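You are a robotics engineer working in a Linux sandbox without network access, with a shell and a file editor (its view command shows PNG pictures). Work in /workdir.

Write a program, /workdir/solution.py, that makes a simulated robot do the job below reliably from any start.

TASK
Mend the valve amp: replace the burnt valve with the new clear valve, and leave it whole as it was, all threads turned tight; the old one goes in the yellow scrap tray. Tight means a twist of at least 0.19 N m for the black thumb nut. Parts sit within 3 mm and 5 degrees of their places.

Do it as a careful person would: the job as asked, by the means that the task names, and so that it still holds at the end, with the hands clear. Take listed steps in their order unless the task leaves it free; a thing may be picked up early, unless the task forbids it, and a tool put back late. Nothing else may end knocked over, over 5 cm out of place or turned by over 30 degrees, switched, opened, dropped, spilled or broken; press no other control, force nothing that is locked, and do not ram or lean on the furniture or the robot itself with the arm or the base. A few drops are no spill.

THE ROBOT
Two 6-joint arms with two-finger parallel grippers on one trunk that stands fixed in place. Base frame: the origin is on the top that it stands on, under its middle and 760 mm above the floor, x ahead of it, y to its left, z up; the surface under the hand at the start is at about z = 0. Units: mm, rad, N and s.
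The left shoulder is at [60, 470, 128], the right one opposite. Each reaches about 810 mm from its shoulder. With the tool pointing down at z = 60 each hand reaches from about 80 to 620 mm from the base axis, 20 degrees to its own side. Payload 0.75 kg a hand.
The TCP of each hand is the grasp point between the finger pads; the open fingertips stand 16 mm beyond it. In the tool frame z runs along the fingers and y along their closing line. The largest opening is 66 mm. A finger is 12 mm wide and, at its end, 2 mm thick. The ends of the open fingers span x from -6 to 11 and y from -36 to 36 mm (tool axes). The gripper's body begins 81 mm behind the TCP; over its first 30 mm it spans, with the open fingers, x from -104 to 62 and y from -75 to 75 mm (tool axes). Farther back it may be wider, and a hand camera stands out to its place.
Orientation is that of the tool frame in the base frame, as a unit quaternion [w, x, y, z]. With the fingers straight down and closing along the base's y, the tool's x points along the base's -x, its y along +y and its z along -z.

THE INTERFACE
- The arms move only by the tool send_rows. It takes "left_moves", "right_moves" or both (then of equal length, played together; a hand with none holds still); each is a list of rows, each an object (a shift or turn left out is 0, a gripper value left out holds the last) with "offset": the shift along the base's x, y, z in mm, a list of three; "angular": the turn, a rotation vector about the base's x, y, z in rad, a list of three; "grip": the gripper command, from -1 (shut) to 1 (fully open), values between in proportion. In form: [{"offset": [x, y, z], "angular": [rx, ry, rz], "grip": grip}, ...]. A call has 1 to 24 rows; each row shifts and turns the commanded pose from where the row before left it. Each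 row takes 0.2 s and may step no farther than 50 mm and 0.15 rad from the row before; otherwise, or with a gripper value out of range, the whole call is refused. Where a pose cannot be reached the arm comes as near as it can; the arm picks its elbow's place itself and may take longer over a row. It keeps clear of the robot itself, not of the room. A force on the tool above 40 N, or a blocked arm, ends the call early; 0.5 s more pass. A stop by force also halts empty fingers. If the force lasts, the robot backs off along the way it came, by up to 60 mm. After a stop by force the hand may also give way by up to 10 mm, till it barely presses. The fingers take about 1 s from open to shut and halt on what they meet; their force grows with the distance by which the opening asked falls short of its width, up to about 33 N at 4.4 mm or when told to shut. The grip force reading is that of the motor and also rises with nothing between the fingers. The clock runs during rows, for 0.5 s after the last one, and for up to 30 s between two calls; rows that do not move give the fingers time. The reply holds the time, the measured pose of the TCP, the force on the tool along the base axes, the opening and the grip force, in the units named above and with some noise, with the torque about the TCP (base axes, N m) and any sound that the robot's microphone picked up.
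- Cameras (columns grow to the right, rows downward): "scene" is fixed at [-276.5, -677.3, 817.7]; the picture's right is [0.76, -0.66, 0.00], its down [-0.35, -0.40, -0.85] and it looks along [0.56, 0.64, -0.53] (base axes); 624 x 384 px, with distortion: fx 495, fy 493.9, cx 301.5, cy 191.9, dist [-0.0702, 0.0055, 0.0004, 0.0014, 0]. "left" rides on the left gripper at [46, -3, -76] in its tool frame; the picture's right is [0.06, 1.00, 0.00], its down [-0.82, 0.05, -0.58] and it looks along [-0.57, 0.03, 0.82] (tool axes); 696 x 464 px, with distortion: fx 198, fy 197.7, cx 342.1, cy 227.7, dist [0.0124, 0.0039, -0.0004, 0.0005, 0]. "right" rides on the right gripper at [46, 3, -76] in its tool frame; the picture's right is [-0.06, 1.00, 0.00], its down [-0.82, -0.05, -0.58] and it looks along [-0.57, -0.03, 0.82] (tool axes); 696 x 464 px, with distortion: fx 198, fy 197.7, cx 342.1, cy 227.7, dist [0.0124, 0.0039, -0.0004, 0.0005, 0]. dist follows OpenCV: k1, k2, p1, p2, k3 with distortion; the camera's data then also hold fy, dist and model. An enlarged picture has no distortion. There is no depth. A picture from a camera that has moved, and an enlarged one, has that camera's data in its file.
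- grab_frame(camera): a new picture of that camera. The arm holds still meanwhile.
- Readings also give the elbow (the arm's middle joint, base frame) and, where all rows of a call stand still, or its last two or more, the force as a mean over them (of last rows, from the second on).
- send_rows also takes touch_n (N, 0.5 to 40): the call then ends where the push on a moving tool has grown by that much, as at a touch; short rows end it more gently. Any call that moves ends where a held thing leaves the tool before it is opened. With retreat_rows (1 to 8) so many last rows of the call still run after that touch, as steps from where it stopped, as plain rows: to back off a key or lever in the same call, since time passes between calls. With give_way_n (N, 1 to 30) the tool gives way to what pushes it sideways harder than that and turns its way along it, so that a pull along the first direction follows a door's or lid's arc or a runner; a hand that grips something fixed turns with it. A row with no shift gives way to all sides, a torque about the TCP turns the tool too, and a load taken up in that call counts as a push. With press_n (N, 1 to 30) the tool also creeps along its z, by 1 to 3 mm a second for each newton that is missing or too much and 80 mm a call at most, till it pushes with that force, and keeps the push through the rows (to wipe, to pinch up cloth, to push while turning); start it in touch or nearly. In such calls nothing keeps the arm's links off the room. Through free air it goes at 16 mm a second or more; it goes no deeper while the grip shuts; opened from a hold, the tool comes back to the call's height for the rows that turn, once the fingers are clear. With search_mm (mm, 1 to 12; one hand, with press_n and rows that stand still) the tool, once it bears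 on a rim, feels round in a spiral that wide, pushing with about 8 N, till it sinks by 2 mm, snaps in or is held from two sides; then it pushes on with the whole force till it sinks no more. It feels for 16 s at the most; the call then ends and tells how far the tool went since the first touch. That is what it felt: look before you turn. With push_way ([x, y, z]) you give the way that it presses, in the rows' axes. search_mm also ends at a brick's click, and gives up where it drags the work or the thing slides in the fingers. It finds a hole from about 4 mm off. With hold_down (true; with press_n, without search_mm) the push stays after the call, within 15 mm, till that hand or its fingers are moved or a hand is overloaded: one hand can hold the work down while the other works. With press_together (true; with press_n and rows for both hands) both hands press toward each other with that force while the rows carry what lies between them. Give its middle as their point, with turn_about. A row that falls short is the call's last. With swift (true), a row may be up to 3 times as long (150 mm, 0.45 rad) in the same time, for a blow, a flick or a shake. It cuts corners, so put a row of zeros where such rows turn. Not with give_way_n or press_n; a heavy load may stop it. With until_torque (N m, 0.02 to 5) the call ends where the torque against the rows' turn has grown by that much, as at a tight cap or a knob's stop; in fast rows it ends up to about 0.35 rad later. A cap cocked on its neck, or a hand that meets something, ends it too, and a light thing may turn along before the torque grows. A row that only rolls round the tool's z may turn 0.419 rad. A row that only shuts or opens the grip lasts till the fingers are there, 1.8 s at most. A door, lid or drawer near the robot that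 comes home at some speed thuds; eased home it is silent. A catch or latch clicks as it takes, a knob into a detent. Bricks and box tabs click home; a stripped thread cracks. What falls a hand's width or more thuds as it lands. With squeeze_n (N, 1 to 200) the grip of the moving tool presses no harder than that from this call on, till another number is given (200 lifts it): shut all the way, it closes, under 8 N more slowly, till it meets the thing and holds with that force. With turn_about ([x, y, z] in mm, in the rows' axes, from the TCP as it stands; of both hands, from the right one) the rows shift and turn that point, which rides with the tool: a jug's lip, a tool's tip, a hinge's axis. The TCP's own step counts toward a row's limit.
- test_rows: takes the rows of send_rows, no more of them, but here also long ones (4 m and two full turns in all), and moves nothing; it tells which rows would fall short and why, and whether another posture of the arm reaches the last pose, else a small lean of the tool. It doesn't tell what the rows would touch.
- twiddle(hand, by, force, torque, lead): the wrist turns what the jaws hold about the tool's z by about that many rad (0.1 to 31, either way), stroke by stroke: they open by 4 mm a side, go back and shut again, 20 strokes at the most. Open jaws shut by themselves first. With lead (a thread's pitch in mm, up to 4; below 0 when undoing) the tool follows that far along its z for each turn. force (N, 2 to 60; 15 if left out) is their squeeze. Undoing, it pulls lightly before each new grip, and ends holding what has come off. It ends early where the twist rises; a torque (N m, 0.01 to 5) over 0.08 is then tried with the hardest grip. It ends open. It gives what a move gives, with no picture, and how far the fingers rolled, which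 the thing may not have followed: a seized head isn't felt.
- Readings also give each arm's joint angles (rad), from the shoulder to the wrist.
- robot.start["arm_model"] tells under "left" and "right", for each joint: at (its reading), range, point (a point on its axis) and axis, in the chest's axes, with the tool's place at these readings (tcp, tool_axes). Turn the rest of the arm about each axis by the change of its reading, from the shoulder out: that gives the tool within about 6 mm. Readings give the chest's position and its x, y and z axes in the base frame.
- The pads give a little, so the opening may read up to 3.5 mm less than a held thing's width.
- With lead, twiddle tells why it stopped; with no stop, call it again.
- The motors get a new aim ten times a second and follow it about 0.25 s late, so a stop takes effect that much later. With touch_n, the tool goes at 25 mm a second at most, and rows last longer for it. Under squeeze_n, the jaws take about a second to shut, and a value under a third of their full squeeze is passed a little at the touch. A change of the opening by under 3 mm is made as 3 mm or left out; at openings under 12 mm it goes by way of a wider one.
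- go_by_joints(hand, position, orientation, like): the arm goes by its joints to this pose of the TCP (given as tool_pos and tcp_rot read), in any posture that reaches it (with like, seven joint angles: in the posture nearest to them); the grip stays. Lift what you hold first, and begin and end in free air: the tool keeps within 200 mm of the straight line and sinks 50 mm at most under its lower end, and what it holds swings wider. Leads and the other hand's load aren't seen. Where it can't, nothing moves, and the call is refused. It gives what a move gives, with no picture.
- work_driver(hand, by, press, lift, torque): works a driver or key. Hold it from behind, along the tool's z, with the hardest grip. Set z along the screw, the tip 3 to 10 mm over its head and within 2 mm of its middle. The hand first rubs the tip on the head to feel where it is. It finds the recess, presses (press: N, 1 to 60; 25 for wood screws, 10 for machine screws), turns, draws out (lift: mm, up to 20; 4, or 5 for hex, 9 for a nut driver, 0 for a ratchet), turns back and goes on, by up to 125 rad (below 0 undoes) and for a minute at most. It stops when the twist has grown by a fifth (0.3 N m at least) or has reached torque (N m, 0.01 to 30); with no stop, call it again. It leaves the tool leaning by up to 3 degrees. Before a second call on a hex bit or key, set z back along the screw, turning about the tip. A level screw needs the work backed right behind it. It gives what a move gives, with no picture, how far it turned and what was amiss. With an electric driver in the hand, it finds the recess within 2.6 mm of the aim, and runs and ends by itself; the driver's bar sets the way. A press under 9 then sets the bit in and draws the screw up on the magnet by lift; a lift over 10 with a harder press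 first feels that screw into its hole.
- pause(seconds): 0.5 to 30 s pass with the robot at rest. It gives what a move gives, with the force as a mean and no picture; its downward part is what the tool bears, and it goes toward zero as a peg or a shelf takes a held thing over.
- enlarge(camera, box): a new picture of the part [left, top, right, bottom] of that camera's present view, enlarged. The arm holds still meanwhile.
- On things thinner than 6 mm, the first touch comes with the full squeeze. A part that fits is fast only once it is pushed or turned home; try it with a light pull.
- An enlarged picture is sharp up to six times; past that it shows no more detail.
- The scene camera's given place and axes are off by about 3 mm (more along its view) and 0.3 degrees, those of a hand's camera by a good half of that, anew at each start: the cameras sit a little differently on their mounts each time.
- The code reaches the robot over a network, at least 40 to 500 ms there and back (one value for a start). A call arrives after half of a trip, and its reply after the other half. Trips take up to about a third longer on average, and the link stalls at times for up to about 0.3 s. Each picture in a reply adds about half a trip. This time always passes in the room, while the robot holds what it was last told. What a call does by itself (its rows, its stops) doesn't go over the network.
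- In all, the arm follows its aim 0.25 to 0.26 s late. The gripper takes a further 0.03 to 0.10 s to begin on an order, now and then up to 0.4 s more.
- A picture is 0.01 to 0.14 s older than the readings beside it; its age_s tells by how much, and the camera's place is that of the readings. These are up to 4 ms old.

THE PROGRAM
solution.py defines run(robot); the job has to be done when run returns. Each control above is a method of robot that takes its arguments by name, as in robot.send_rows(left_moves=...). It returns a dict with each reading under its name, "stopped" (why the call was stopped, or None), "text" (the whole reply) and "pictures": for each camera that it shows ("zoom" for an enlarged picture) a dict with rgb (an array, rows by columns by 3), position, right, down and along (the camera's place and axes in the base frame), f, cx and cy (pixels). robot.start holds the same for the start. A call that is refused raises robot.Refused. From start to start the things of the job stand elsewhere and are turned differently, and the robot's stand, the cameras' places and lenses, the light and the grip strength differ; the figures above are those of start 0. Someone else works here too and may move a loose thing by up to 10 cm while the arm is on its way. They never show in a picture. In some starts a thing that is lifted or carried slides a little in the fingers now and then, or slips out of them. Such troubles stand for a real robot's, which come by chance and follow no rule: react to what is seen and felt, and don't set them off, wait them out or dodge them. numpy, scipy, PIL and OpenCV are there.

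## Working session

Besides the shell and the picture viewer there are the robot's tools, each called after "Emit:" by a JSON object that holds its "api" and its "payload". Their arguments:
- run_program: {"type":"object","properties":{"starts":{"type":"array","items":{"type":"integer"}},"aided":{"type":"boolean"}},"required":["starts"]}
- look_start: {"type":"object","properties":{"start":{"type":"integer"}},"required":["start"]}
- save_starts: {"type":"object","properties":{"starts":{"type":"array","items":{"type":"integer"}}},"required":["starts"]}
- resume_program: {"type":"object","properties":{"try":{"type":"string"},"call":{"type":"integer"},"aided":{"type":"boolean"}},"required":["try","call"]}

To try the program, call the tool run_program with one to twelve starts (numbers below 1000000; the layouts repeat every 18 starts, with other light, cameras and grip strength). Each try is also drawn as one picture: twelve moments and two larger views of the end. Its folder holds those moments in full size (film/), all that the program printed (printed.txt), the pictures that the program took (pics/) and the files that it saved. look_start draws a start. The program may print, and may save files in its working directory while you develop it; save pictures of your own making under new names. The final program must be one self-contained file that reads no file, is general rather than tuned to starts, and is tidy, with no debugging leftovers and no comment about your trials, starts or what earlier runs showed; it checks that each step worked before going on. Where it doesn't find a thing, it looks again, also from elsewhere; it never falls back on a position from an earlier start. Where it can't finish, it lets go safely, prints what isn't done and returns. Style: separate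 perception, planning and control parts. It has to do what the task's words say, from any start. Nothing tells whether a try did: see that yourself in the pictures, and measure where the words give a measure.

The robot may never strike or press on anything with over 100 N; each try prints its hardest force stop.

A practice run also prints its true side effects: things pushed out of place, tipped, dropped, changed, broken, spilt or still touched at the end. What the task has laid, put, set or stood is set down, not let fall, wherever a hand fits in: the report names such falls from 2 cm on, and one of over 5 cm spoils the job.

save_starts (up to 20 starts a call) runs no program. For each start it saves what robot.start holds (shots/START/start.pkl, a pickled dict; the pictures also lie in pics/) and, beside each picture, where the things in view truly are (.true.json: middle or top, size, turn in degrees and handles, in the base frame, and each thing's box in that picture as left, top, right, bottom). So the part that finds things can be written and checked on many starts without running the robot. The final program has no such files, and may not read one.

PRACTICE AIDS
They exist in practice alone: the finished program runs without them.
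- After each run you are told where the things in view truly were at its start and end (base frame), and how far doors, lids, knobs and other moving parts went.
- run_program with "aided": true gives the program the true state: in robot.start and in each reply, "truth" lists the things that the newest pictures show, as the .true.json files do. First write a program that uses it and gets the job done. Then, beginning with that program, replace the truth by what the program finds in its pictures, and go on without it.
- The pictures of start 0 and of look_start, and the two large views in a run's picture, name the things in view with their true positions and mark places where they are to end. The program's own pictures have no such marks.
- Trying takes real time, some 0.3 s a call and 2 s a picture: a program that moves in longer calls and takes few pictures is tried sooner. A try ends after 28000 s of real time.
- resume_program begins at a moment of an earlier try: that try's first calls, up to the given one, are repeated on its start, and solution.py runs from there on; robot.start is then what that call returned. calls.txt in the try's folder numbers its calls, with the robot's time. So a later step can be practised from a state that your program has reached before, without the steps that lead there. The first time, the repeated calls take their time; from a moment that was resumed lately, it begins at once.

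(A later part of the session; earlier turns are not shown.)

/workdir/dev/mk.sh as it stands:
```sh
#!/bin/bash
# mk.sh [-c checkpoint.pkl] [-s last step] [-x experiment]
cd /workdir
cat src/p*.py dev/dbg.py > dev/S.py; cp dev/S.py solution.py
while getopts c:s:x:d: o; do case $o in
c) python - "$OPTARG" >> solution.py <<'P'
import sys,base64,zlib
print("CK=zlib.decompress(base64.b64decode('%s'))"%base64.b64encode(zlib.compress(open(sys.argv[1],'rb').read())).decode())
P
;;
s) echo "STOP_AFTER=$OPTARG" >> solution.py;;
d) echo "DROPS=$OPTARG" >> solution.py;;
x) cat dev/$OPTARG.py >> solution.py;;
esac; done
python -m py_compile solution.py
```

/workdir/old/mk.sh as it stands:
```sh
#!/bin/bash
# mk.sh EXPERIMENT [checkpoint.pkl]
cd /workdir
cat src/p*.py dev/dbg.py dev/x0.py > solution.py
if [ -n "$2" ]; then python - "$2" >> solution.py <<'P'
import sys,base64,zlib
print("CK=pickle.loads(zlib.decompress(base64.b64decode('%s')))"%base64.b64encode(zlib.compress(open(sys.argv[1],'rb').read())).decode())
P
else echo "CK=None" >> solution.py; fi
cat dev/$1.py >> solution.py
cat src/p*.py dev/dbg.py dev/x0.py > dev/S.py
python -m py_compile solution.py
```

```bash
cd /workdir && cat src/p2_parts.py src/p3_search.py
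```

```text
# ======================================================================================
# The parts: their shapes, each in its own frame with z up
# ======================================================================================

class Solid:
    """A convex piece of a part, or a flat marking on it.

    The cue says how its outline stands out in a picture (None: it only hides other things);
    clear is how far from that outline, in mm, no other edge can be taken for it.
    Only an opaque solid hides what lies behind it.
    """

    def __init__(self, points, cue=None, clear=0.0, opaque=True):
        self.points, self.cue, self.clear, self.opaque = np.array(points, float), cue, clear, opaque
        self.planes, self.skin = None, self.points
        if np.ptp(self.points[:, 2]) > 0:
            hull = ConvexHull(self.points)
            self.planes = np.unique(hull.equations.round(5), axis=0)
            steps = np.ceil(np.ptp(self.points, axis=0).max() / 5)
            mixes = [(a, b, steps - a - b) for a in np.arange(steps + 1) for b in np.arange(steps + 1 - a)]
            skin = (np.array(mixes) / steps @ self.points[hull.simplices]).reshape(-1, 3)
            self.skin = skin[np.unique(np.round(skin / 5), axis=0, return_index=True)[1]]


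def box(half_x, half_y, heights, at=(0, 0), radius=0.0):
    """The corners of a box whose upright edges may be rounded."""
    angles = np.radians([a + b for a in (0, 90, 180, 270) for b in (1, 30, 60, 89)])
    ways = np.column_stack([np.cos(angles), np.sin(angles)])
    rim = at + np.sign(ways) * (half_x - radius, half_y - radius) + radius * ways
    return [(x, y, z) for x, y in np.unique(rim, axis=0) for z in heights]


def soft_box(half_x, half_y, heights, at, radius):
    """The corners of a box whose upright and upper edges are rounded."""
    points = box(half_x, half_y, heights[:1], at, radius)
    for angle in np.radians([0, 30, 60, 90]):
        inset = radius * (1 - np.cos(angle))
        points += box(half_x - inset, half_y - inset, [heights[1] - radius * (1 - np.sin(angle))], at, radius - inset)
    return points


def lathe(profile, at=(0, 0)):
    angles = np.arange(32) * np.pi / 16
    return [(at[0] + r * np.cos(a), at[1] + r * np.sin(a), z) for r, z in profile for a in angles]


def cylinder(radius, heights, at=(0, 0)):
    return lathe([(radius, z) for z in heights], at)


MAT_HALF = (95.4, 295.1)
MAT_HEIGHT = 11.0
BLOCK_AT = (-44.8, -185.0)
BLOCK_HEIGHT = 14.1
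CHASSIS_HALF = (69.95, 114.75)
CHASSIS_HEIGHT = 50.3
STUDS = ((-25.0, -92.0), (-25.0, 92.0))
STUD_HEIGHT = 153.0
SOCKETS = ((-25.0, -36.0), (-25.0, 36.0))
SOCKET_HEIGHT = 62.5
GUARD_AT = (-25.0, 0.0)
GUARD_HALF = (23.9, 105.85)
GUARD_HEIGHT = 141.0
GUARD_PLATE = 2.2
GUARD_DEPTH = 13.0
SLOTS = range(-7, 8)
SLOT_HALF = (15.92, 1.94)
SLOT_PITCH = 9.0
NUT_RADIUS = 12.25
NUT_HEIGHT = 12.0
THREAD_LENGTH = 6.0
THREAD_PITCH = 1.0
VALVE_RADIUS = 15.8
GLASS_RADIUS = 14.45
VALVE_HEIGHT = 68.0
PIN_LENGTH = 11.5
CONTACT_LENGTH = 8.5
VALVE_MIDDLE = (VALVE_HEIGHT - PIN_LENGTH) / 2
TRAY_HALF = (50.0, 55.0)
TRAY_FLOOR = 4.0
TRAY_HEIGHT = 22.0
FINGER_REACH = 15.7

# The straight edges of a finger as the hand's camera sees them, in the tool frame with the hand shut.
FINGER_EDGES = np.array([[(18.1, 22.5, -32.2), (8.8, 4.0, 12.75)],
                         [(5.0, 0.0, FINGER_REACH), (0.5, 0.0, FINGER_REACH)],
                         [(-3.3, 0.55, 10.55), (-25.3, 6.6, -50.5)]])

BOARD = [Solid(box(*MAT_HALF, [0]), "blue", 60),
         Solid(box(23.9, 23.9, [0, BLOCK_HEIGHT], BLOCK_AT), "warm", 15)]
AMP = [Solid(soft_box(*CHASSIS_HALF, [7.7, CHASSIS_HEIGHT], (0, 0), 3), "red", 60),
       Solid(box(7, 100, [14, 34], (-77, 0))),
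       *(Solid(box(20.5, 31.6, [CHASSIS_HEIGHT, 95.1], (43, y), 1), "dark", 4) for y in (-55, 55)),
       *(Solid(soft_box(25, 21.7, [CHASSIS_HEIGHT, 101], (43, y), 6)) for y in (-55, 55)),
       *(Solid(cylinder(17.1, [CHASSIS_HEIGHT, SOCKET_HEIGHT], at)) for at in SOCKETS),
       *(Solid(cylinder(17.1, [SOCKET_HEIGHT], at), "light", 4) for at in SOCKETS),
       *(Solid(cylinder(4.6, [SOCKET_HEIGHT], at), "dark", 2.5) for at in SOCKETS),
       *(Solid(cylinder(5.4, [CHASSIS_HEIGHT, GUARD_HEIGHT - 3], at), "any", 3) for at in STUDS),
       *(Solid(cylinder(3, [GUARD_HEIGHT - 3, STUD_HEIGHT - 1.5], at)) for at in STUDS),
       *(Solid(cylinder(2.05, [STUD_HEIGHT], at), "light", 1.5) for at in STUDS)]
GUARD = [Solid(box(*GUARD_HALF, [-GUARD_PLATE, 0]), "any", 8),
         Solid(box(GUARD_HALF[0], 80, [-GUARD_DEPTH, -GUARD_PLATE])),
         *(Solid(box(*SLOT_HALF, [0], (0, SLOT_PITCH * slot)), "dark", 2.5) for slot in SLOTS)]
NUT = [Solid(cylinder(NUT_RADIUS, [0, NUT_HEIGHT]), "any", 6),
       Solid(cylinder(NUT_RADIUS, [NUT_HEIGHT]), "any", 3),
       Solid(cylinder(3.2, [NUT_HEIGHT]), "dark", 3)]
BULB = [(13, 15), (GLASS_RADIUS, 17.5), (GLASS_RADIUS, 56), (12.5, 63), (3, VALVE_HEIGHT)]
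VALVE = [Solid(cylinder(VALVE_RADIUS, [0, 15]), "dark", 4),
         Solid(lathe(BULB), "any", 4)]
CLEAR_VALVE = [VALVE[0],
               Solid(lathe(BULB), "any", 3, opaque=False),
               Solid(lathe([(12, 51), *BULB[2:]])),
               Solid(cylinder(8.8, [23.5, 50.5]), "any", 1.5)]
TRAY = [Solid(box(*TRAY_HALF, [0, TRAY_FLOOR])),
        *(Solid(box(2, TRAY_HALF[1], [0, TRAY_HEIGHT], (side * (TRAY_HALF[0] - 2), 0))) for side in (-1, 1)),
        *(Solid(box(TRAY_HALF[0], 2, [0, TRAY_HEIGHT], (0, side * (TRAY_HALF[1] - 2)))) for side in (-1, 1))]


class Plan:
    """A level slice of the room around a point, as one picture shows it."""

    def __init__(self, picture, camera, centre, reach, cell, blocked=None):
        steps = np.arange(-reach, reach + 0.1, cell)
        self.cell, self.points = cell, centre + np.stack(np.meshgrid(steps, steps, [0.0]), -1)[:, :, 0]
        seen = apply(inverse(camera @ picture.lens), self.points)
        self.pixels = picture.project(seen).astype(np.float32)
        self.valid = picture.shows(seen, 0)
        if blocked:
            self.valid[self.valid.copy()] = ~blocked(self.points[self.valid])

    def of(self, image):
        values = cv2.remap(image.astype(np.float32), self.pixels[..., 0], self.pixels[..., 1], cv2.INTER_LINEAR)
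        return values * self.valid

    def within(self, pose, half):
        return np.all(abs(apply(inverse(pose), self.points)[..., :2]) < half, axis=-1)

    def find(self, values, half, band, count=1):
        """The best places for a rectangle (or a disc, given one radius) high in value, with a low band round it."""
        size = int((norm(half) + band) / self.cell)
        grid = np.stack(np.meshgrid(*[np.arange(-size, size + 1) * self.cell] * 2), -1)
        yaws = np.arange(0, np.pi, 3 * DEG) if len(half) == 2 else [0.0]
        scores = []
        for yaw in yaws:
            local = abs(grid @ rot((0, 0, yaw))[:2, :2]) if len(half) == 2 else norm(grid, axis=-1, keepdims=True)
            outside = (local - half).max(-1)
            kernel = ((outside < 0) * 2.0 - (outside < band)) / (outside < 0).sum()
            scores.append(cv2.filter2D(values.astype(np.float32), -1, kernel, borderType=cv2.BORDER_CONSTANT))
        turns, best = np.argmax(scores, axis=0), np.max(scores, axis=0)
        places = []
        for _ in range(count):
            at = np.unravel_index(np.argmax(best), best.shape)
            places.append((float(best[at]), upright(self.points[at], yaws[turns[at]])))
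            best[norm(self.points - self.points[at], axis=-1) < 1.7 * max(half)] = -np.inf
        return places


def by_score(rated):
    """The items of (score, item) pairs, best first."""
    return [item for _, item in sorted(rated, key=lambda pair: -pair[0])]


def find_mats(picture, camera, blocked=None):
    """The scores and poses, up to a half turn, of what looks like a blue mat with something red on it."""
    plan, over = (Plan(picture, camera, (300, 0, MAT_HEIGHT + z), 750, 6, blocked) for z in (0, CHASSIS_HEIGHT))
    red = over.of(picture.mask("red"))
    return [(score, pose) for score, pose in plan.find(plan.of(picture.mask("blue")), MAT_HALF, 60, 3)
            if score > 0.08 and red[over.within(pose, np.subtract(MAT_HALF, 20))].mean() > 0.02]


def find_bars(picture):
    """The pixels of the two ends of each slim dark patch, once in either order."""
    labels = cv2.connectedComponents(picture.mask("dark").astype(np.uint8), connectivity=4)[1]
    bars = []
    for rows, columns in value_indices(labels, ignore_value=0).values():
        if len(rows) > 20:
            (across, along), axes = np.linalg.eigh(np.cov(columns, rows))
            if along > 4 * across and len(rows) > 9 * np.sqrt(abs(along * across)):
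                ends = (columns.mean(), rows.mean()) + np.outer((-1, 1), np.sqrt(3 * along) * axes[:, 1])
                bars += [ends.ravel(), ends[::-1].ravel()]
    return np.reshape(bars, (-1, 4))


def find_grilles(picture):
    """The rows of five or more evenly spaced bars, each as the pixels of its bars' ends."""
    bars, rows, used = find_bars(picture), [], set()
    near = cKDTree(bars)
    for first in range(len(bars) if len(bars) >= 10 else 0):
        for second in near.query(bars[first], 3)[1][1:]:
            row = [first, second]
            while True:
                step = bars[row[-1]] - bars[row[-2]]
                miss, following = near.query(bars[row[-1]] + step)
                if miss >= 0.35 * norm(step) or following in row:
                    break
                row.append(following)
            rows.append(np.array(row))
    for row in sorted(rows, key=len, reverse=True):
        if len(row) >= 5 and used.isdisjoint(row // 2):
            used.update(row // 2)
            yield bars[row].reshape(-1, 2)


def guard_poses(picture):
    """The poses, in the camera's frame, at which some of the guard's slots look like a row of bars in a picture."""
    lens = np.array([[picture.focal[0], 0, picture.centre[0]], [0, picture.focal[1], picture.centre[1]], [0, 0, 1]])
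    for pixels in find_grilles(picture):
        count = len(pixels) // 2
        ends = np.array([(side * SLOT_HALF[0], slot * SLOT_PITCH, 0) for slot in range(count) for side in (-1, 1)])
        for turn, origin in zip(*cv2.solvePnPGeneric(ends, pixels, lens, picture.dist, flags=cv2.SOLVEPNP_IPPE)[1:3]):
            pose = picture.lens @ frame(rot(turn), origin.ravel())
            if pose[:3, 2] @ pose[:3, 3] > 0:
                pose = pose @ frame(rot((0, np.pi, 0)))
            yield from (pose @ shift(y=-slot * SLOT_PITCH) for slot in SLOTS if slot + count - 1 in SLOTS)


class Sign:
    """How a loose part shows from above: as a patch of a colour, so far over its support.

    The part has one of the given poses on that patch, shifted by up to reach. It counts as found
    where the given share of its outline lies on edges, in a picture with the given zoom.
    """

    def __init__(self, colour, half, height, poses, reach, doubt, share, zoom=3.0):
        self.colour, self.half, self.height = colour, half, height
        self.poses, self.reach, self.doubt, self.share, self.zoom = poses, reach, doubt, share, zoom


def lying(length, yaw=0.0, slope=0.0):
    """The pose of a round part that lies with its middle at the origin, or with one end propped up from there."""
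    middle = upright((0, 0, 0.45 * length * abs(slope)), yaw)
    return middle @ frame(rot((0, slope - np.pi / 2, 0))) @ shift(z=-length / 2)


FALLEN_NUTS = [shift(z=-8.0), *(raised(lying(NUT_HEIGHT, yaw * DEG), NUT_RADIUS - 8.0) for yaw in range(0, 360, 15))]
FALLEN_VALVES = [lying(VALVE_HEIGHT, yaw * DEG, slope * DEG) @ shift(z=18)
                 for yaw in range(0, 360, 8) for slope in (-22, 0, 22, 42)]
SIGNS = {
    "nut": Sign("dark", (NUT_RADIUS + 3,), 8.0, FALLEN_NUTS, 7.5, spread(2.5, 3, 4), 0.66, 5.5),
    "guard": Sign("grey", GUARD_HALF, GUARD_DEPTH, [shift()], 6, spread(4, 6, 8, 4), 0.68),
    "valve": Sign("dark", (VALVE_RADIUS + 3,), VALVE_RADIUS, FALLEN_VALVES, 21, (5, 2, 3, 4 * DEG, 10 * DEG, 0), 0.54),
}


class Bench(World):
    """The world of this job: a board with the amp, a spare valve and the scrap tray on it."""

    GRIP_PLAY = np.array([0.4, 0, 1.0, 0, 0.6 * DEG, 0])

    def __init__(self, chain, mount):
        super().__init__(chain, mount)
        self.board, self.amp = self.add("board", BOARD), self.add("amp", AMP)
        self.guard, self.tray = self.add("guard", GUARD), self.add("tray", TRAY)
        self.nuts = [self.add("thumb nut", NUT) for _ in STUDS]
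        self.valves = [self.add("fitted valve", VALVE) for _ in SOCKETS]
        self.spare = self.add("new valve", CLEAR_VALVE)
        self.taken_from = None

    @property
    def held(self):
        return next((body for body in self.parts if body.parent is self.hand), None)

    def take(self, body):
        """From now on the part goes with the hand, midway between the fingers."""
        self.taken_from, seat = (body.parent, self.pose(body, body.parent)), self.pose(body, self.hand)
        seat[1, 3] = seat[1, 2] * (seat[:3, 2] @ seat[:3, 3])
        self.put(body, self.hand, seat, spread(0.2, 0.5, 0.4, 0.5 * (body is self.guard)))

    def lose(self, body):
        """Gives a part up for lost. What is left of its estimate is the place where it last rested."""
        body.last_seen = self.middle(body)
        rest = self.taken_from if body is self.held else (body.parent, self.pose(body, body.parent))
        self.put(body, *rest, spread(0, 0))
        body.located = False

    def lies(self, body):
        return body is not self.guard and tilt_of(self.pose(body)) > 45 * DEG

    def on_edge(self, body):
        return body is self.guard and abs(self.pose(body, self.hand if body is self.held else None)[2, 0]) > 0.6

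    def on_rim(self, body):
        return body.kind == "nut" and body is not self.held and self.lies(body)

    def middle(self, body, on=None):
        return apply(self.pose(body, on), {"valve": VALVE_MIDDLE, "nut": NUT_HEIGHT / 2}.get(body.kind, 0) * UP)

    def offset(self, body, seat):
        """How far a part lies beside and over a seat on the amp, and by how much it is turned from it."""
        pose = inverse(seat) @ self.pose(body, self.amp)
        turn = norm(rotvec(pose[:3, :3])) if body is self.guard else tilt_of(pose)
        return norm(pose[:2, 3]), pose[2, 3], turn

    def sits(self, body, seat, height=11.0):
        """Whether a part is on a seat of the amp, or at most so far over it."""
        beside, over, turn = self.offset(body, seat)
        return body is not self.held and beside < 4 and over < height and turn < 10 * DEG

    def in_tray(self, body):
        middle = self.middle(body, self.tray)
        return body is not self.held and np.all(abs(middle[:2]) < np.subtract(TRAY_HALF, 15)) and middle[2] < 28

    def blocked(self, picture, by_parts=False):
        """A test for the points that the fingers hide in the present view, and the parts too if asked."""
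        layout = self.layout(self.state)
        if by_parts:
            return lambda points: Fit(self, picture).hidden(points, layout, margin=2.0)
        return lambda points: self.behind_fingers(apply(inverse(layout[self.camera][0]), points))

    def plan(self, picture, centre, reach, cell, by_parts=False):
        return Plan(picture, self.pose(self.camera), centre, reach, cell, self.blocked(picture, by_parts))

    def calibrate(self, picture):
        """Takes the camera's true place on the hand from where a picture shows the empty fingers."""
        fit = FingerFit(self, picture).track()
        if fit.shows(self.hand, 0.6):
            fit.accept()

    def update(self, picture):
        """Follows all located parts in a new picture."""
        for body in (self.board, self.amp):
            self.loosen(body, spread(0.15, 0, 0, 0.03))
        if self.guard.parent is self.amp:
            self.loosen(self.guard, spread(0.6, 0, 0, 0.25))
        if self.held:
            play = twist_map(inverse(self.held.seat)) * self.GRIP_PLAY
            self.cov[self.held.slot, self.held.slot] += play @ play.T
        fit = self.check_slide(self.check_hand(Fit(self, picture).track()))
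        fit.accept()
        if self.guard.located and self.guard.parent is not self.amp:
            self.count_slots(picture)
            fit.match(2)
        return fit

    def check_hand(self, fit):
        """The fit, or a clearly better one that has the hand farther off its expected place."""
        before, (count, share) = self.snapshot(), fit.agreement(self.board, self.amp)
        if count > 40 and share < 0.6:
            self.loosen(self.hand, 5 * self.HAND_ERROR)
            freer = Fit(self, fit.picture).track()
            if freer.agreement(self.board, self.amp)[1] > 0.75:
                return freer
            self.restore(before)
        return fit

    def check_slide(self, fit):
        """The fit, or a clearly better one that has the held part slid along the fingers, or the guard tipped."""
        before, body = self.snapshot(), self.held
        if body and not fit.shows(body, 0.8):
            seat, doubt = self.pose(body, self.hand), spread(0.2, 1.5, 0.4, 0.5 * (body is self.guard))
            seats = [raised(seat, way) for way in (-3, 2, 5, 8)]
            seats += [seat @ frame(rot((angle * DEG, 0, 0))) for angle in (-9, -6, -3, 3, 6, 9) if body is self.guard]
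            guesses = [[(body, self.hand, each, doubt)] for each in seats]
            share, slid = fit.agreement(body)[1], self.choose(fit.picture, guesses, [body])
            if slid.shows(body, share + 0.12):
                return slid
            self.restore(before)
        return fit

    def count_slots(self, picture):
        """The guard also fits a picture when it is placed whole slots off; this moves it to where it fits best."""
        seat, along, rated = self.guard.seat, self.pose(self.guard, self.guard.parent)[:3, 1], []
        for slots in range(-3, 4):
            self.guard.seat, fit = shift(*slots * SLOT_PITCH * along) @ seat, Fit(self, picture)
            fit.match(2)
            rated.append((fit.score(self.guard) + 5 * (slots == 0), self.guard.seat))
        self.guard.seat = by_score(rated)[0]

    def choose(self, picture, guesses, judged):
        """Tries each guess, a list of arguments for put, and keeps the one that fits the picture best."""
        before, trials = self.snapshot(), []
        for guess in guesses:
            self.restore(before)
            for placing in guess:
                self.put(*placing)
            fit = Fit(self, picture).track()
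            trials.append((fit.score(*judged), (fit, self.snapshot())))
        fit, best = by_score(trials)[0]
        self.restore(best)
        return fit

    def mats(self, picture):
        return by_score(find_mats(picture, self.pose(self.camera), self.blocked(picture)))

    def find_amp(self, picture, mat):
        """The pose of the red chassis on or at this mat, up to a half turn, or None."""
        plan = self.plan(picture, mat[:3, 3] + CHASSIS_HEIGHT * UP, 420, 3)
        red = plan.of(picture.mask("red")) * plan.within(mat, np.add(MAT_HALF, 30))
        score, pose = plan.find(red, CHASSIS_HALF, 25)[0]
        return raised(pose, -CHASSIS_HEIGHT) if score > 0.08 else None

    def untouched(self):
        """The placings of all parts as they are before the repair."""
        return [(self.guard, self.amp, shift(*GUARD_AT, GUARD_HEIGHT), spread(0.5, 0.05, 0.05, 0.25)),
                (self.spare, self.board, shift(*BLOCK_AT, BLOCK_HEIGHT), spread(0.5, 0.1)),
                *((nut, self.amp, shift(*at, GUARD_HEIGHT), spread(0.1, 0.1)) for nut, at in zip(self.nuts, STUDS)),
                *((valve, self.amp, shift(*at, SOCKET_HEIGHT), spread(0.1, 0.2, 0.3))
                  for valve, at in zip(self.valves, SOCKETS))]

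    def discover(self, picture):
        """Locates the board and the amp in a view from above. True if they are seen beyond doubt."""
        if not self.held:
            self.calibrate(picture)
        if self.amp.located:
            fit = Fit(self, picture).track()
            if fit.shows(BOARD[0], 0.65) and fit.shows(AMP[0], 0.65):
                fit.accept()
                return True
        parts = [] if self.amp.located else self.untouched()
        turns = [upright((0, 0, 0), yaw) for yaw in (0, np.pi)]
        for mat in self.mats(picture):
            amp, before = self.find_amp(picture, mat), self.snapshot()
            if amp is None:
                continue
            guesses = [[(self.board, None, mat @ first, spread(30, 2, 0.1, 4)),
                        (self.amp, self.board, inverse(mat @ first) @ amp @ second, spread(12, 0.1, 0.03, 3)), *parts]
                       for first in turns for second in turns]
            fit = self.choose(picture, guesses, self.bodies)
            if fit.shows(self.board, 0.65) and fit.shows(self.amp) and (not parts or fit.shows(self.guard, 0.6)):
                fit.accept()
                return True
            self.restore(before)
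        return False

    def on_board(self, pose):
        """A pose at the mat's height as a seat on the board, lowered to the table where it is beside the mat."""
        seat = inverse(self.pose(self.board)) @ pose
        return seat if np.all(abs(seat[:2, 3]) < np.add(MAT_HALF, 5)) else raised(seat, -MAT_HEIGHT)

    def tray_colour(self, picture, plan):
        """Where a plan has the tray's colour. Off the mat, only a pure yellow tells it from wood."""
        pale = picture.mask("warm") | picture.mask("glaring") & ~picture.mask("blue")
        return np.where(plan.within(self.pose(self.board), MAT_HALF), plan.of(pale), plan.of(picture.mask("yellow")))

    def find_tray(self, picture):
        """Locates the tray, if most of it is in view."""
        self.tray.located, board = False, self.pose(self.board)
        plan = self.plan(picture, board[:3, 3] + 15 * UP, 440, 3.5, by_parts=True)
        yellow = self.tray_colour(picture, plan) * plan.within(board, np.add(MAT_HALF, 130))
        score, pose = plan.find(yellow + 0.5 * ~plan.valid, TRAY_HALF, 20)[0]
        if score > 0.47:
            self.put(self.tray, self.board, self.on_board(raised(pose, -15)), spread(0, 0))
        return self.tray.located

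    def tray_floor(self, picture):
        """The shares of the tray's floor, as far as it is in view, that are yellow and that something dark covers."""
        tray = self.pose(self.tray)
        plan = self.plan(picture, tray[:3, 3] + (TRAY_HEIGHT + 3) * UP, 70, 2, by_parts=True)
        floor = plan.within(tray, np.subtract(TRAY_HALF, 6)) & plan.valid
        if not floor.any():
            return 0.0, 0.0
        light = plan.of(picture.rgb.max(-1))[floor]
        return self.tray_colour(picture, plan)[floor].mean(), np.mean(light < 0.35 * np.percentile(light, 70))

    def supports(self, body):
        """The level tops that a loose part may lie on, each with its half size."""
        tops = [(self.board, shift(-60), np.add(MAT_HALF, (90, 150))),
                (self.amp, shift(z=CHASSIS_HEIGHT), CHASSIS_HALF), (self.guard, shift(), GUARD_HALF)]
        if body is self.guard:
            tops = [tops[0], (self.amp, shift(z=GUARD_HEIGHT - GUARD_DEPTH), np.add(CHASSIS_HALF, 30))]
        return [(top, self.pose(top) @ at, half) for top, at, half in tops if top.located and top is not self.held]

    def patches(self, body, picture):
        """The patches of a picture that are likeliest to be a lost part, as poses on the board."""
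        sign, rated = SIGNS[body.kind], []
        mask, hidden = picture.mask(sign.colour), self.blocked(picture, by_parts=True)
        for top, surface, half in self.supports(body):
            plan = self.plan(picture, surface[:3, 3] + sign.height * UP, max(half) + max(sign.half) + 20, 2.5)
            for score, patch in plan.find(plan.of(mask), sign.half, 6, 40):
                point = patch[:3, 3]
                if score > 0.15 and np.all(abs(apply(inverse(surface), point)[:2]) < half) and not hidden(point[None]):
                    seat = self.on_board(patch) if top is self.board else inverse(self.pose(self.board)) @ patch
                    rated.append((score - norm((point - body.last_seen)[:2]) / 1000, seat))
        return by_score(rated)[:4]

    def likely_seats(self, body, patch, picture):
        """The poses on the board that a part may have at a patch. On other parts, a nut can only lie flat."""
        sign = SIGNS[body.kind]
        seats = [patch @ pose for pose in sign.poses]
        if body is self.guard:
            slotted = [self.pose(self.camera, self.board) @ pose for pose in guard_poses(picture)]
            return seats + [seat for seat in slotted if -30 < seat[2, 3] < STUD_HEIGHT + 40]
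        return seats[:1] if body.kind == "nut" and patch[2, 3] > sign.height + 5 else seats

    def recognise(self, body, patch, picture):
        """Locates a lost part, if a close picture shows it at this patch."""
        sign, before, rated = SIGNS[body.kind], self.snapshot(), []
        for seat in self.likely_seats(body, patch, picture):
            self.put(body, self.board, seat, sign.doubt)
            contrast, way = Fit(self, picture).slide(body, sign.reach)
            rated.append((contrast, shift(*way @ self.pose(self.board)[:3, :3]) @ body.seat))
        self.restore(before)
        return self.confirm([(body, self.board, seat, sign.doubt) for seat in by_score(rated)[:3]], picture, sign.share)

    def recall(self, body, picture):
        """Locates a lost part, if a close picture shows it where it last rested."""
        return self.confirm([(body, body.parent, body.seat, spread(2, 2, 2, 2 * (body is self.guard)))], picture, 0.58)

    def confirm(self, placings, picture, share):
        body, before = placings[0][0], self.snapshot()
        fit = self.choose(picture, [[placing] for placing in placings], [body])
        mixed_up = body.kind == "valve" and self.lies(body) and self.sooty(picture, body) == (body is self.spare)
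        if fit.shows(body, share) and fit.agreement(body)[0] > 40 and not mixed_up:
            fit.accept()
        else:
            self.restore(before)
        return body.located

    def light_on(self, picture, body, points):
        """The logarithm of the brightness at a grid of points on a part."""
        pose = inverse(self.pose(self.camera) @ picture.lens) @ self.pose(body)
        return CUES["light"](picture.colours(picture.project(apply(pose, points))))

    def gloss(self, picture, valve):
        """How strongly the top of a valve mirrors the room: a good valve's does, a burnt one's is dull."""
        dome = [lathe([(radius, VALVE_HEIGHT - 0.03 * radius ** 2)]) for radius in np.arange(3, 12.1, 0.5)]
        light = self.light_on(picture, valve, dome)
        return float(np.mean(abs(light[2:] - light[:-2])) + np.mean(abs(light - np.roll(light, 1, axis=1))))

    def sooty(self, picture, valve):
        """Whether a lying valve is much darker at its waist than at its top, as a burnt one is."""
        light = self.light_on(picture, valve, [[(13, y, z + d) for y in range(-6, 7) for d in range(-4, 5)]
                                               for z in (32, 56)])
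        waist, top = np.median(light, axis=1)
        return waist < top - 0.45
```

```bash
cd /workdir && ls runs/072_start231 | head -30; tail -12 runs/072_start231/calls.txt | cut -c1-200; sed -n 174,186p runs/072_start231/calls.txt | cut -c1-220; head -c 1500 runs/072_start231/printed.txt; echo; head -12 runs/072_start231/log.txt | cut -c1-220
```

```text
calls.txt
film
film.png
pics
printed.txt
solution.py
169 247.6 s send_rows
170 249.0 s send_rows
171 249.0 s grab_frame
172 250.2 s send_rows
173 251.8 s send_rows
174 253.8 s send_rows
175 254.8 s send_rows
176 254.8 s grab_frame
177 256.4 s send_rows
178 258.2 s send_rows
179 260.6 s send_rows
180 260.6 s grab_frame
174 253.8 s send_rows
175 254.8 s send_rows
176 254.8 s grab_frame
177 256.4 s send_rows
178 258.2 s send_rows
179 260.6 s send_rows
180 260.6 s grab_frame
t: 260.6
left_tool_pos: [256.8, 283.2, 212.3]
left_tcp_rot: [0.016, 0.019, 1.0, -0.019]
left_wrist_force: [0.1, 0.0, -0.5]
left_torque: [-0.02, -0.03, -0.01]
left_opening: 1.6
left_grip_force: 0.1
left_joint angles: [0.756, -0.319, 0.0, 1.957, 0.005, 1.457, 0.714]
left_elbow: [32.8, 495.9, 432.0]
right_tool_pos: [299.9, -470.6, 323.9]
right_tcp_rot: [-0.009, -0.002, 1.0, 0.0]
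right_wrist_force: [-1.3, -0.4, -0.8]
right_torque: [0.02, -0.05, -0.01]
right_opening: 66.0
right_grip_force: 0.1
right_joint angles: [-0.002, -0.333, 0.0, 1.59, 0.0, 1.904, -0.005]
right_elbow: [18.0, -470.0, 431.0]
left joints allow a turn about the tool's z of: [3.665, -2.269]
chest position: [0.0, -0.2, 128.3]
chest axes: [[1.0, 0.0, 0.0], [0.0, 1.0, 0.0], [0.0, 0.0, 1.0]]
stopped in row 6 (left hand): the held thing left the tool; the commanded pose is now the measured one
[{'name': 'steel valve guard', 'centre': [249.0, 232.0, 143.0], 'size': [212.0, 48.0, 13.0], 'yaw': -18.0, 'tilt': 75, 'foot_top_z': [102.0, 183.0]}]
head: cannot open 'runs/072_start231/log.txt' for reading: No such file or directory
```

```bash
cd /workdir && bash dev/mk.sh -c runs/069_start231/ck157.pkl -x x4; echo "FALLEN=True; STAGES=[(0.5,0),(0.6,0),(0.4,1),(0.7,0)]" >> solution.py; python -m py_compile solution.py; tail -3 solution.py | cut -c1-200
```

```text
        checkpoint(job,3); stage(job,share,back)
        if not recover(job): return
FALLEN=True; STAGES=[(0.5,0),(0.6,0),(0.4,1),(0.7,0)]
```

Emit:
{"api": "resume_program", "payload": {"try": "072_start231", "call": 180, "aided": true}}

```text
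start 231: the program ran to its end; ended at 312 s after 42 calls; force stops 0; side effects: none; picture: runs/074_start231/film.png
truly, at the start (base frame, mm): red valve amp middle [258.0, 150.0, 88.0], turned -90.0 degrees; steel valve guard middle [240.0, 150.0, 146.0], turned -90.0 degrees; clear valve middle [240.0, 186.0, 103.0], turned -90.0 degrees; clear valve middle [220.0, -35.0, 54.0], turned -90.0 degrees; black thumb nut middle [240.0, 242.0, 158.0], turned -90.0 degrees; black thumb nut middle [240.0, 58.0, 158.0], turned -90.0 degrees; burnt valve middle [240.0, 114.0, 103.0], turned -90.0 degrees; amp scrap top [309.0, -82.0, 15.0], turned -90.0 degrees; music box lid middle [268.0, -630.0, 80.0], turned to -0.0 degrees (shut 0.0, open 100.0); valve amp leaflet middle [464.0, 356.0, 133.0], turned -90.0 degrees; coffee mill crank middle [490.0, -383.0, 101.0], turned to 0.0 degrees (shut 0.0, open 360.0); coffee bean jar middle [470.0, -470.0, 50.0], turned -90.0 degrees; music box crank middle [280.0, -657.0, 40.0], turned to 0.0 degrees (shut 0.0, open 360.0); music box middle [270.0, -630.0, 38.0], turned -90.0 degrees; coffee pot middle [270.0, -263.0, 45.0], turned 90.0 degrees; tea glass middle [450.0, -620.0, 43.0], turned 90.0 degrees
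truly, at the end (base frame, mm): red valve amp middle [258.0, 150.0, 88.0], turned -90.0 degrees; steel valve guard middle [264.0, 338.0, 18.0], turned 1.0 degrees; clear valve middle [240.0, 186.0, 103.0], turned -90.0 degrees; clear valve middle [220.0, -35.0, 54.0], turned -90.0 degrees; black thumb nut middle [279.0, 421.0, 17.0], turned -93.0 degrees; black thumb nut middle [239.0, 418.0, 17.0], turned -84.0 degrees; burnt valve middle [240.0, 114.0, 103.0], turned -90.0 degrees; amp scrap top [309.0, -82.0, 15.0], turned -90.0 degrees; valve amp leaflet middle [464.0, 356.0, 133.0], turned -90.0 degrees; repair work board middle [265.0, 150.0, 13.0], turned -90.0 degrees; music box lid middle [268.0, -630.0, 80.0], turned to -0.0 degrees (shut 0.0, open 100.0); coffee mill crank middle [490.0, -383.0, 101.0], turned to 0.0 degrees (shut 0.0, open 360.0); coffee bean jar middle [470.0, -470.0, 50.0], turned -90.0 degrees; music box crank middle [280.0, -657.0, 40.0], turned to 0.0 degrees (shut 0.0, open 360.0); music box middle [270.0, -630.0, 38.0], turned -90.0 degrees; coffee pot middle [270.0, -263.0, 45.0], turned 90.0 degrees
truly, parts that move: music box lid turns from 0 (shut) to 100 (open) degrees: -0 at the start, -0 to -0 on the way, -0 at the end; coffee mill crank turns from 0 (shut) to 360 (open) degrees: 0 at the start, 0 to 0 on the way, 0 at the end; music box crank turns from 0 (shut) to 360 (open) degrees: 0 at the start, 0 to 0 on the way, 0 at the end; soda stand head slides from 0 (shut) to 150 (open) mm: 0 at the start, 0 to 0 on the way, 0 at the end; soda siphon stand gas button slides from 0 (shut) to 6 (open) mm: -0 at the start, -0 to -0 on the way, -0 at the end
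fell: ([266.0, 337.0, 46.0], 0.0, 'tilt', 1, [38.0, 55.0]) call 158
Trouble: staged.
-> True ([265.0, 338.0, 18.0], 0.0, 'tilt', 0, [11.0, 24.0]) call 188
,r,*a); return r
  File "solution.py", line 1713, in lift
    arm.glide(raised(arm.pose, 20), 10)
    ~~~~~~~~~^^^^^^^^^^^^^^^^^^^^^^^^^^
  File "solution.py", line 1517, in glide
    self.follow([moved(start, way * k / count) for k in range(1, count + 1)], free)
    ~~~~~~~~~~~^^^^^^^^^^^^^^^^^^^^^^^^^^^^^^^^^^^^^^^^^^^^^^^^^^^^^^^^^^^^^^^^^^^^
  File "solution.py", line 1510, in follow
    self.drive(path[1:], free)
    ~~~~~~~~~~^^^^^^^^^^^^^^^^
  File "solution.py", line 1497, in drive
    raise Trouble("the hand was held up on its way")
<run_path>.Trouble: the hand was held up on its way
```

```bash
cd /workdir && grep -v "lag\|settled" runs/074_start231/log.txt | cut -c1-230 | head -90
```

```text
== RECOVER
- retreat
#159 14r [0.0 0.0 137.7] 0.00 t 265.3 p [264.4 331.6 194.4] J6 0.679 F [0.1 -0.4 -3.1] T [-0.05 -0.02 -0.05] op 47.5 25.3  
#160 go_by_joints t 266.1 p [264.0 331.9 193.4] J6 0.679 F [0.3 1.2 -0.2] T [0.01 0.03 -0.02] op 47.5 26.1  
- survey
#161 1r [0.0 0.0 0.0] 0.00 g66 t 267.1 p [264.4 331.7 193.1] J6 0.679 F [0.4 -0.7 1.8] T [0.07 0.00 -0.01] op 65.5 0.0  {'heard': 'thud'}
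- travel
#162 9r [-20.2 -189.6 141.0] -0.00 t 269.6 p [243.8 142.5 330.1] J6 1.145 F [-2.9 3.5 -4.2] T [-0.06 0.01 -0.05] op 65.5 0.1  
   calibrate [47.63 -2.96 -76.52 -28.19 -26.52 83.59]
   discover True [269.0 156.5 11.6 -0.0 0.0 2.2] [-0.1 -0.2 -0.1 0.0 0.0 0.0] [-2.0 0.0 0.1 -0.0 2.2 -4.9]
- spot
#164 look board:72/0.92 amp:158/0.80 nut0:33/0.76 nut1:34/0.56 v0:24/0.42 v1:23/0.39 new:19/0.74 | hand [-18.0 -0.3 317.5 0.2 -0.1 -0.2] corr [0.2 -0.3 -0.0 -0.0 -0.0 0.0]
   not shown guard 564/0.08
   patches guard ['[253 346 25]', '[115 466 14]', '[201 111 153]', '[168 166 14]']
   confirm True [257.5 348.2 24.2 -2.6 1.6 97.2] mid [257.5 348.2 24.2]
   T steel valve guard [260.0, 341.0, 18.0] 5.0 0
#167 look board:84/0.79 amp:262/0.83 guard:216/1.00 nut0:35/0.66 nut1:36/0.11 v0:53/0.70 v1:54/0.65 | hand [-17.8 -0.8 317.0 0.2 -0.0 -0.1] corr [-0.1 -0.1 -0.1 -0.0 0.0 -0.0]
- reach
- travel
#168 16r [16.4 196.5 -269.5] 0.10 t 277.3 p [260.1 340.3 66.9] J6 0.719 F [1.2 0.5 1.7] T [0.07 0.02 0.03] op 65.5 0.1  
#169 1r [0.0 0.0 0.0] 0.00 g66 t 278.1 p [260.1 340.3 66.5] J6 0.719 F [0.1 0.0 2.0] T [0.06 0.06 -0.01] op 65.5 0.1  
#170 look board:35/0.60 amp:37/0.92 guard:333/0.97 nut0:47/0.74 | hand [-4.3 195.5 54.0 -2.8 -1.1 5.8] corr [0.6 0.9 0.3 -0.1 0.1 -0.2]
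#171 3r [-1.5 -6.1 -18.0] -0.02 t 279.8 p [259.0 334.3 47.7] J6 0.721 F [0.8 0.2 1.7] T [0.02 0.01 -0.06] op 65.5 0.1  
#172 3r [1.3 2.2 -17.9] 0.01 t 280.9 p [258.8 334.5 30.3] J6 0.716 F [0.1 -0.8 2.3] T [0.03 0.05 0.01] op 65.5 0.0  
#173 look board:29/0.79 amp:16/1.00 guard:455/0.98 nut0:29/0.34 | hand [-5.6 190.0 17.7 -2.6 -0.5 4.6] corr [0.2 0.4 -0.3 -0.3 -0.1 0.0]
#174 2r [4.2 -2.3 4.1] 0.00 t 282.6 p [259.2 335.0 29.7] J6 0.723 F [-1.4 0.2 -0.9] T [-0.02 0.01 -0.01] op 65.5 0.1  
#175 2r [-0.2 1.0 -0.7] 0.00 t 283.5 p [259.6 335.5 29.7] J6 0.728 F [-0.4 0.0 0.1] T [0.06 0.07 -0.04] op 65.5 0.1  
#176 1r [0.0 0.0 0.0] 0.00 g0 squeeze_n=28 t 284.9 p [260.0 336.6 29.7] J6 0.742 F [-1.0 -0.3 0.0] T [-0.02 0.17 -0.03] op 47.9 26.1  
- lift
#177 7r [2.9 -0.7 24.6] 0.01 t 286.9 p [259.7 336.7 49.0] J6 0.744 F [0.7 0.7 -4.6] T [-0.02 -0.07 0.04] op 47.9 25.8  
#178 2r [-0.8 0.5 19.6] 0.00 t 287.9 p [259.2 337.1 68.3] J6 0.745 F [1.3 0.7 -4.2] T [-0.02 -0.05 -0.04] op 47.9 26.2  
#179 look board:23/0.39 amp:41/0.90 guard:442/0.99 nut0:48/0.85 | hand [-5.0 192.4 56.0 -1.6 -0.3 5.4] corr [0.4 0.2 0.3 0.1 0.0 -0.1] | held [-5.1 192.3 51.9 -0.8 1.2 95.1] grip [-0.0 -0.1 4.1 -0.5 0.4 -89.7]
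   T steel valve guard [260.0, 342.0, 56.0] 5.0 0
- park
- travel
#180 14r [-1.4 -0.4 -13.4] -0.10 t 291.9 p [263.5 334.9 63.8] J6 0.688 F [0.3 0.0 -0.4] T [-0.03 0.04 0.00] op 47.9 26.1  
#181 look board:23/0.35 amp:36/0.92 guard:442/0.97 nut0:50/0.88 | hand [-0.5 190.4 51.5 0.1 -0.4 0.1] corr [0.1 0.1 -0.1 -0.0 0.1 -0.0] | held [-0.6 190.4 47.4 0.6 -0.5 89.9] grip [0.0 -0.1 4.1 -0.5 0.6 -89.7]
   T steel valve guard [264.0, 341.0, 52.0] 0.0 2
#182 4r [0.7 -0.2 -28.7] 0.01 t 293.8 p [263.4 333.3 34.9] J6 0.679 F [-0.1 -1.5 0.0] T [0.07 0.00 0.04] op 47.9 26.2  
#183 4r [0.8 0.9 -7.7] -0.00 t 295.2 p [264.1 333.0 29.1] J6 0.668 F [-3.1 1.9 12.2] T [-0.18 0.20 -0.06] op 47.9 26.2  
- release
#184 2r [2.8 -3.8 5.9] 0.00 t 296.1 p [264.2 332.9 29.2] J6 0.668 F [-0.4 0.2 -0.9] T [-0.04 -0.23 -0.03] op 47.7 25.9  
   bear 0 [-0.1 0.1 -0.1 0.1 -0.1 0.0]
#185 1r [0.0 0.0 0.0] 0.00 g66 t 297.1 p [264.3 333.4 29.2] J6 0.668 F [-0.5 -0.1 -0.3] T [-0.03 -0.01 -0.03] op 65.7 0.0  
#186 5r [2.4 -0.4 40.9] 0.00 t 298.7 p [265.1 332.9 67.5] J6 0.679 F [-0.2 0.0 -2.5] T [-0.03 -0.03 -0.06] op 65.7 0.1  
#187 look board:35/0.54 amp:41/0.90 guard:333/0.98 nut0:50/0.86 | hand [1.0 188.3 55.2 -1.0 -0.6 0.7] corr [0.3 0.4 0.2 0.0 0.1 -0.2]
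- reach
- travel
#189 13r [-6.6 2.1 -9.6] -0.01 t 302.5 p [262.8 332.8 65.2] J6 0.689 F [0.8 -0.4 2.4] T [0.00 0.04 0.09] op 65.7 0.1  
#190 1r [0.0 0.0 0.0] 0.00 g66 t 303.2 p [262.8 332.7 64.7] J6 0.689 F [0.3 -0.4 1.0] T [0.03 0.06 0.08] op 65.7 0.0  
#191 look board:35/0.54 amp:38/0.89 guard:350/0.98 nut0:50/0.92 | hand [-1.2 188.3 52.3 -0.2 -0.3 0.1] corr [0.0 0.0 -0.1 -0.0 0.0 -0.0]
#192 2r [1.0 0.9 -16.6] -0.00 t 304.7 p [263.1 333.0 49.3] J6 0.686 F [-0.4 -0.6 2.4] T [0.02 0.05 0.01] op 65.7 0.0  
#193 4r [0.5 -0.1 -19.1] -0.00 t 306.1 p [264.4 332.2 29.8] J6 0.686 F [0.3 -0.8 2.0] T [0.03 0.04 0.03] op 65.7 0.1  
#194 look board:28/0.64 amp:16/1.00 guard:452/0.99 nut0:60/0.83 | hand [0.2 187.9 17.6 -0.1 -0.1 0.1] corr [0.1 0.2 0.0 -0.1 -0.0 -0.0]
#195 2r [1.5 -2.0 3.7] -0.00 t 307.5 p [263.4 332.8 29.1] J6 0.677 F [-1.3 0.8 0.8] T [-0.05 -0.10 -0.01] op 65.7 0.0  
#196 2r [1.0 -0.6 2.6] 0.01 t 308.5 p [264.2 332.3 30.2] J6 0.688 F [1.6 -0.1 -1.2] T [-0.02 0.01 0.03] op 65.7 0.1  
#197 1r [0.0 0.0 0.0] 0.00 g0 squeeze_n=28 t 309.8 p [264.5 332.5 30.6] J6 0.688 F [1.1 -0.8 0.7] T [-0.10 0.15 0.03] op 47.7 26.8  
- lift
#198 2r [2.6 -1.4 7.6] 0.00 t 310.8 p [264.7 332.6 34.6] J6 0.689 F [0.4 -0.8 -5.7] T [-0.04 -0.07 0.03] op 47.7 26.2  
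#199 2r [-0.4 0.5 19.3] -0.00 t 312.1 p [265.2 332.4 55.9] J6 0.688 F [-0.7 -0.9 -2.3] T [-0.06 -0.03 0.01] op 26.6 0.1 STOP stopped in row 2 (left hand): the held thing left the tool; the commanded pose is now the measured one 
Traceback (most recent call last):
  File "solution.py", line 2303, in run
    if EXPERIMENT: EXPERIMENT(job if CK else Job(spy))
                   ~~~~~~~~~~^^^^^^^^^^^^^^^^^^^^^^^^^
  File "solution.py", line 2344, in EXPERIMENT
    checkpoint(job,3); stage(job,share,back)
                       ~~~~~^^^^^^^^^^^^^^^^
  File "solution.py", line 2323, in stage
    job.obtain(g,5); job.straighten(g,10*DEG); A=pl.over(arm.pose)
    ~~~~~~~~~~^^^^^
  File "solution.py", line 1750, in obtain
    self.lift(height)
    ~~~~~~~~~^^^^^^^^
  File "solution.py", line 2243, in g
    r=f(s,*a,**k); report(s,m,r,*a); return r
  File "solution.py", line 1713, in lift
    arm.glide(raised(arm.pose, 20), 10)
    ~~~~~~~~~^^^^^^^^^^^^^^^^^^^^^^^^^^
  File "solution.py", line 1517, in glide
    self.follow([moved(start, way * k / count) for k in range(1, count + 1)], free)
    ~~~~~~~~~~~^^^^^^^^^^^^^^^^^^^^^^^^^^^^^^^^^^^^^^^^^^^^^^^^^^^^^^^^^^^^^^^^^^^^
  File "solution.py", line 1510, in follow
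    self.drive(path[1:], free)
    ~~~~~~~~~~^^^^^^^^^^^^^^^^
  File "solution.py", line 1497, in drive
    raise Trouble("the hand was held up on its way")
<run_path>.Trouble: the hand was held up on its way

cpu 7.1536456920000004
```

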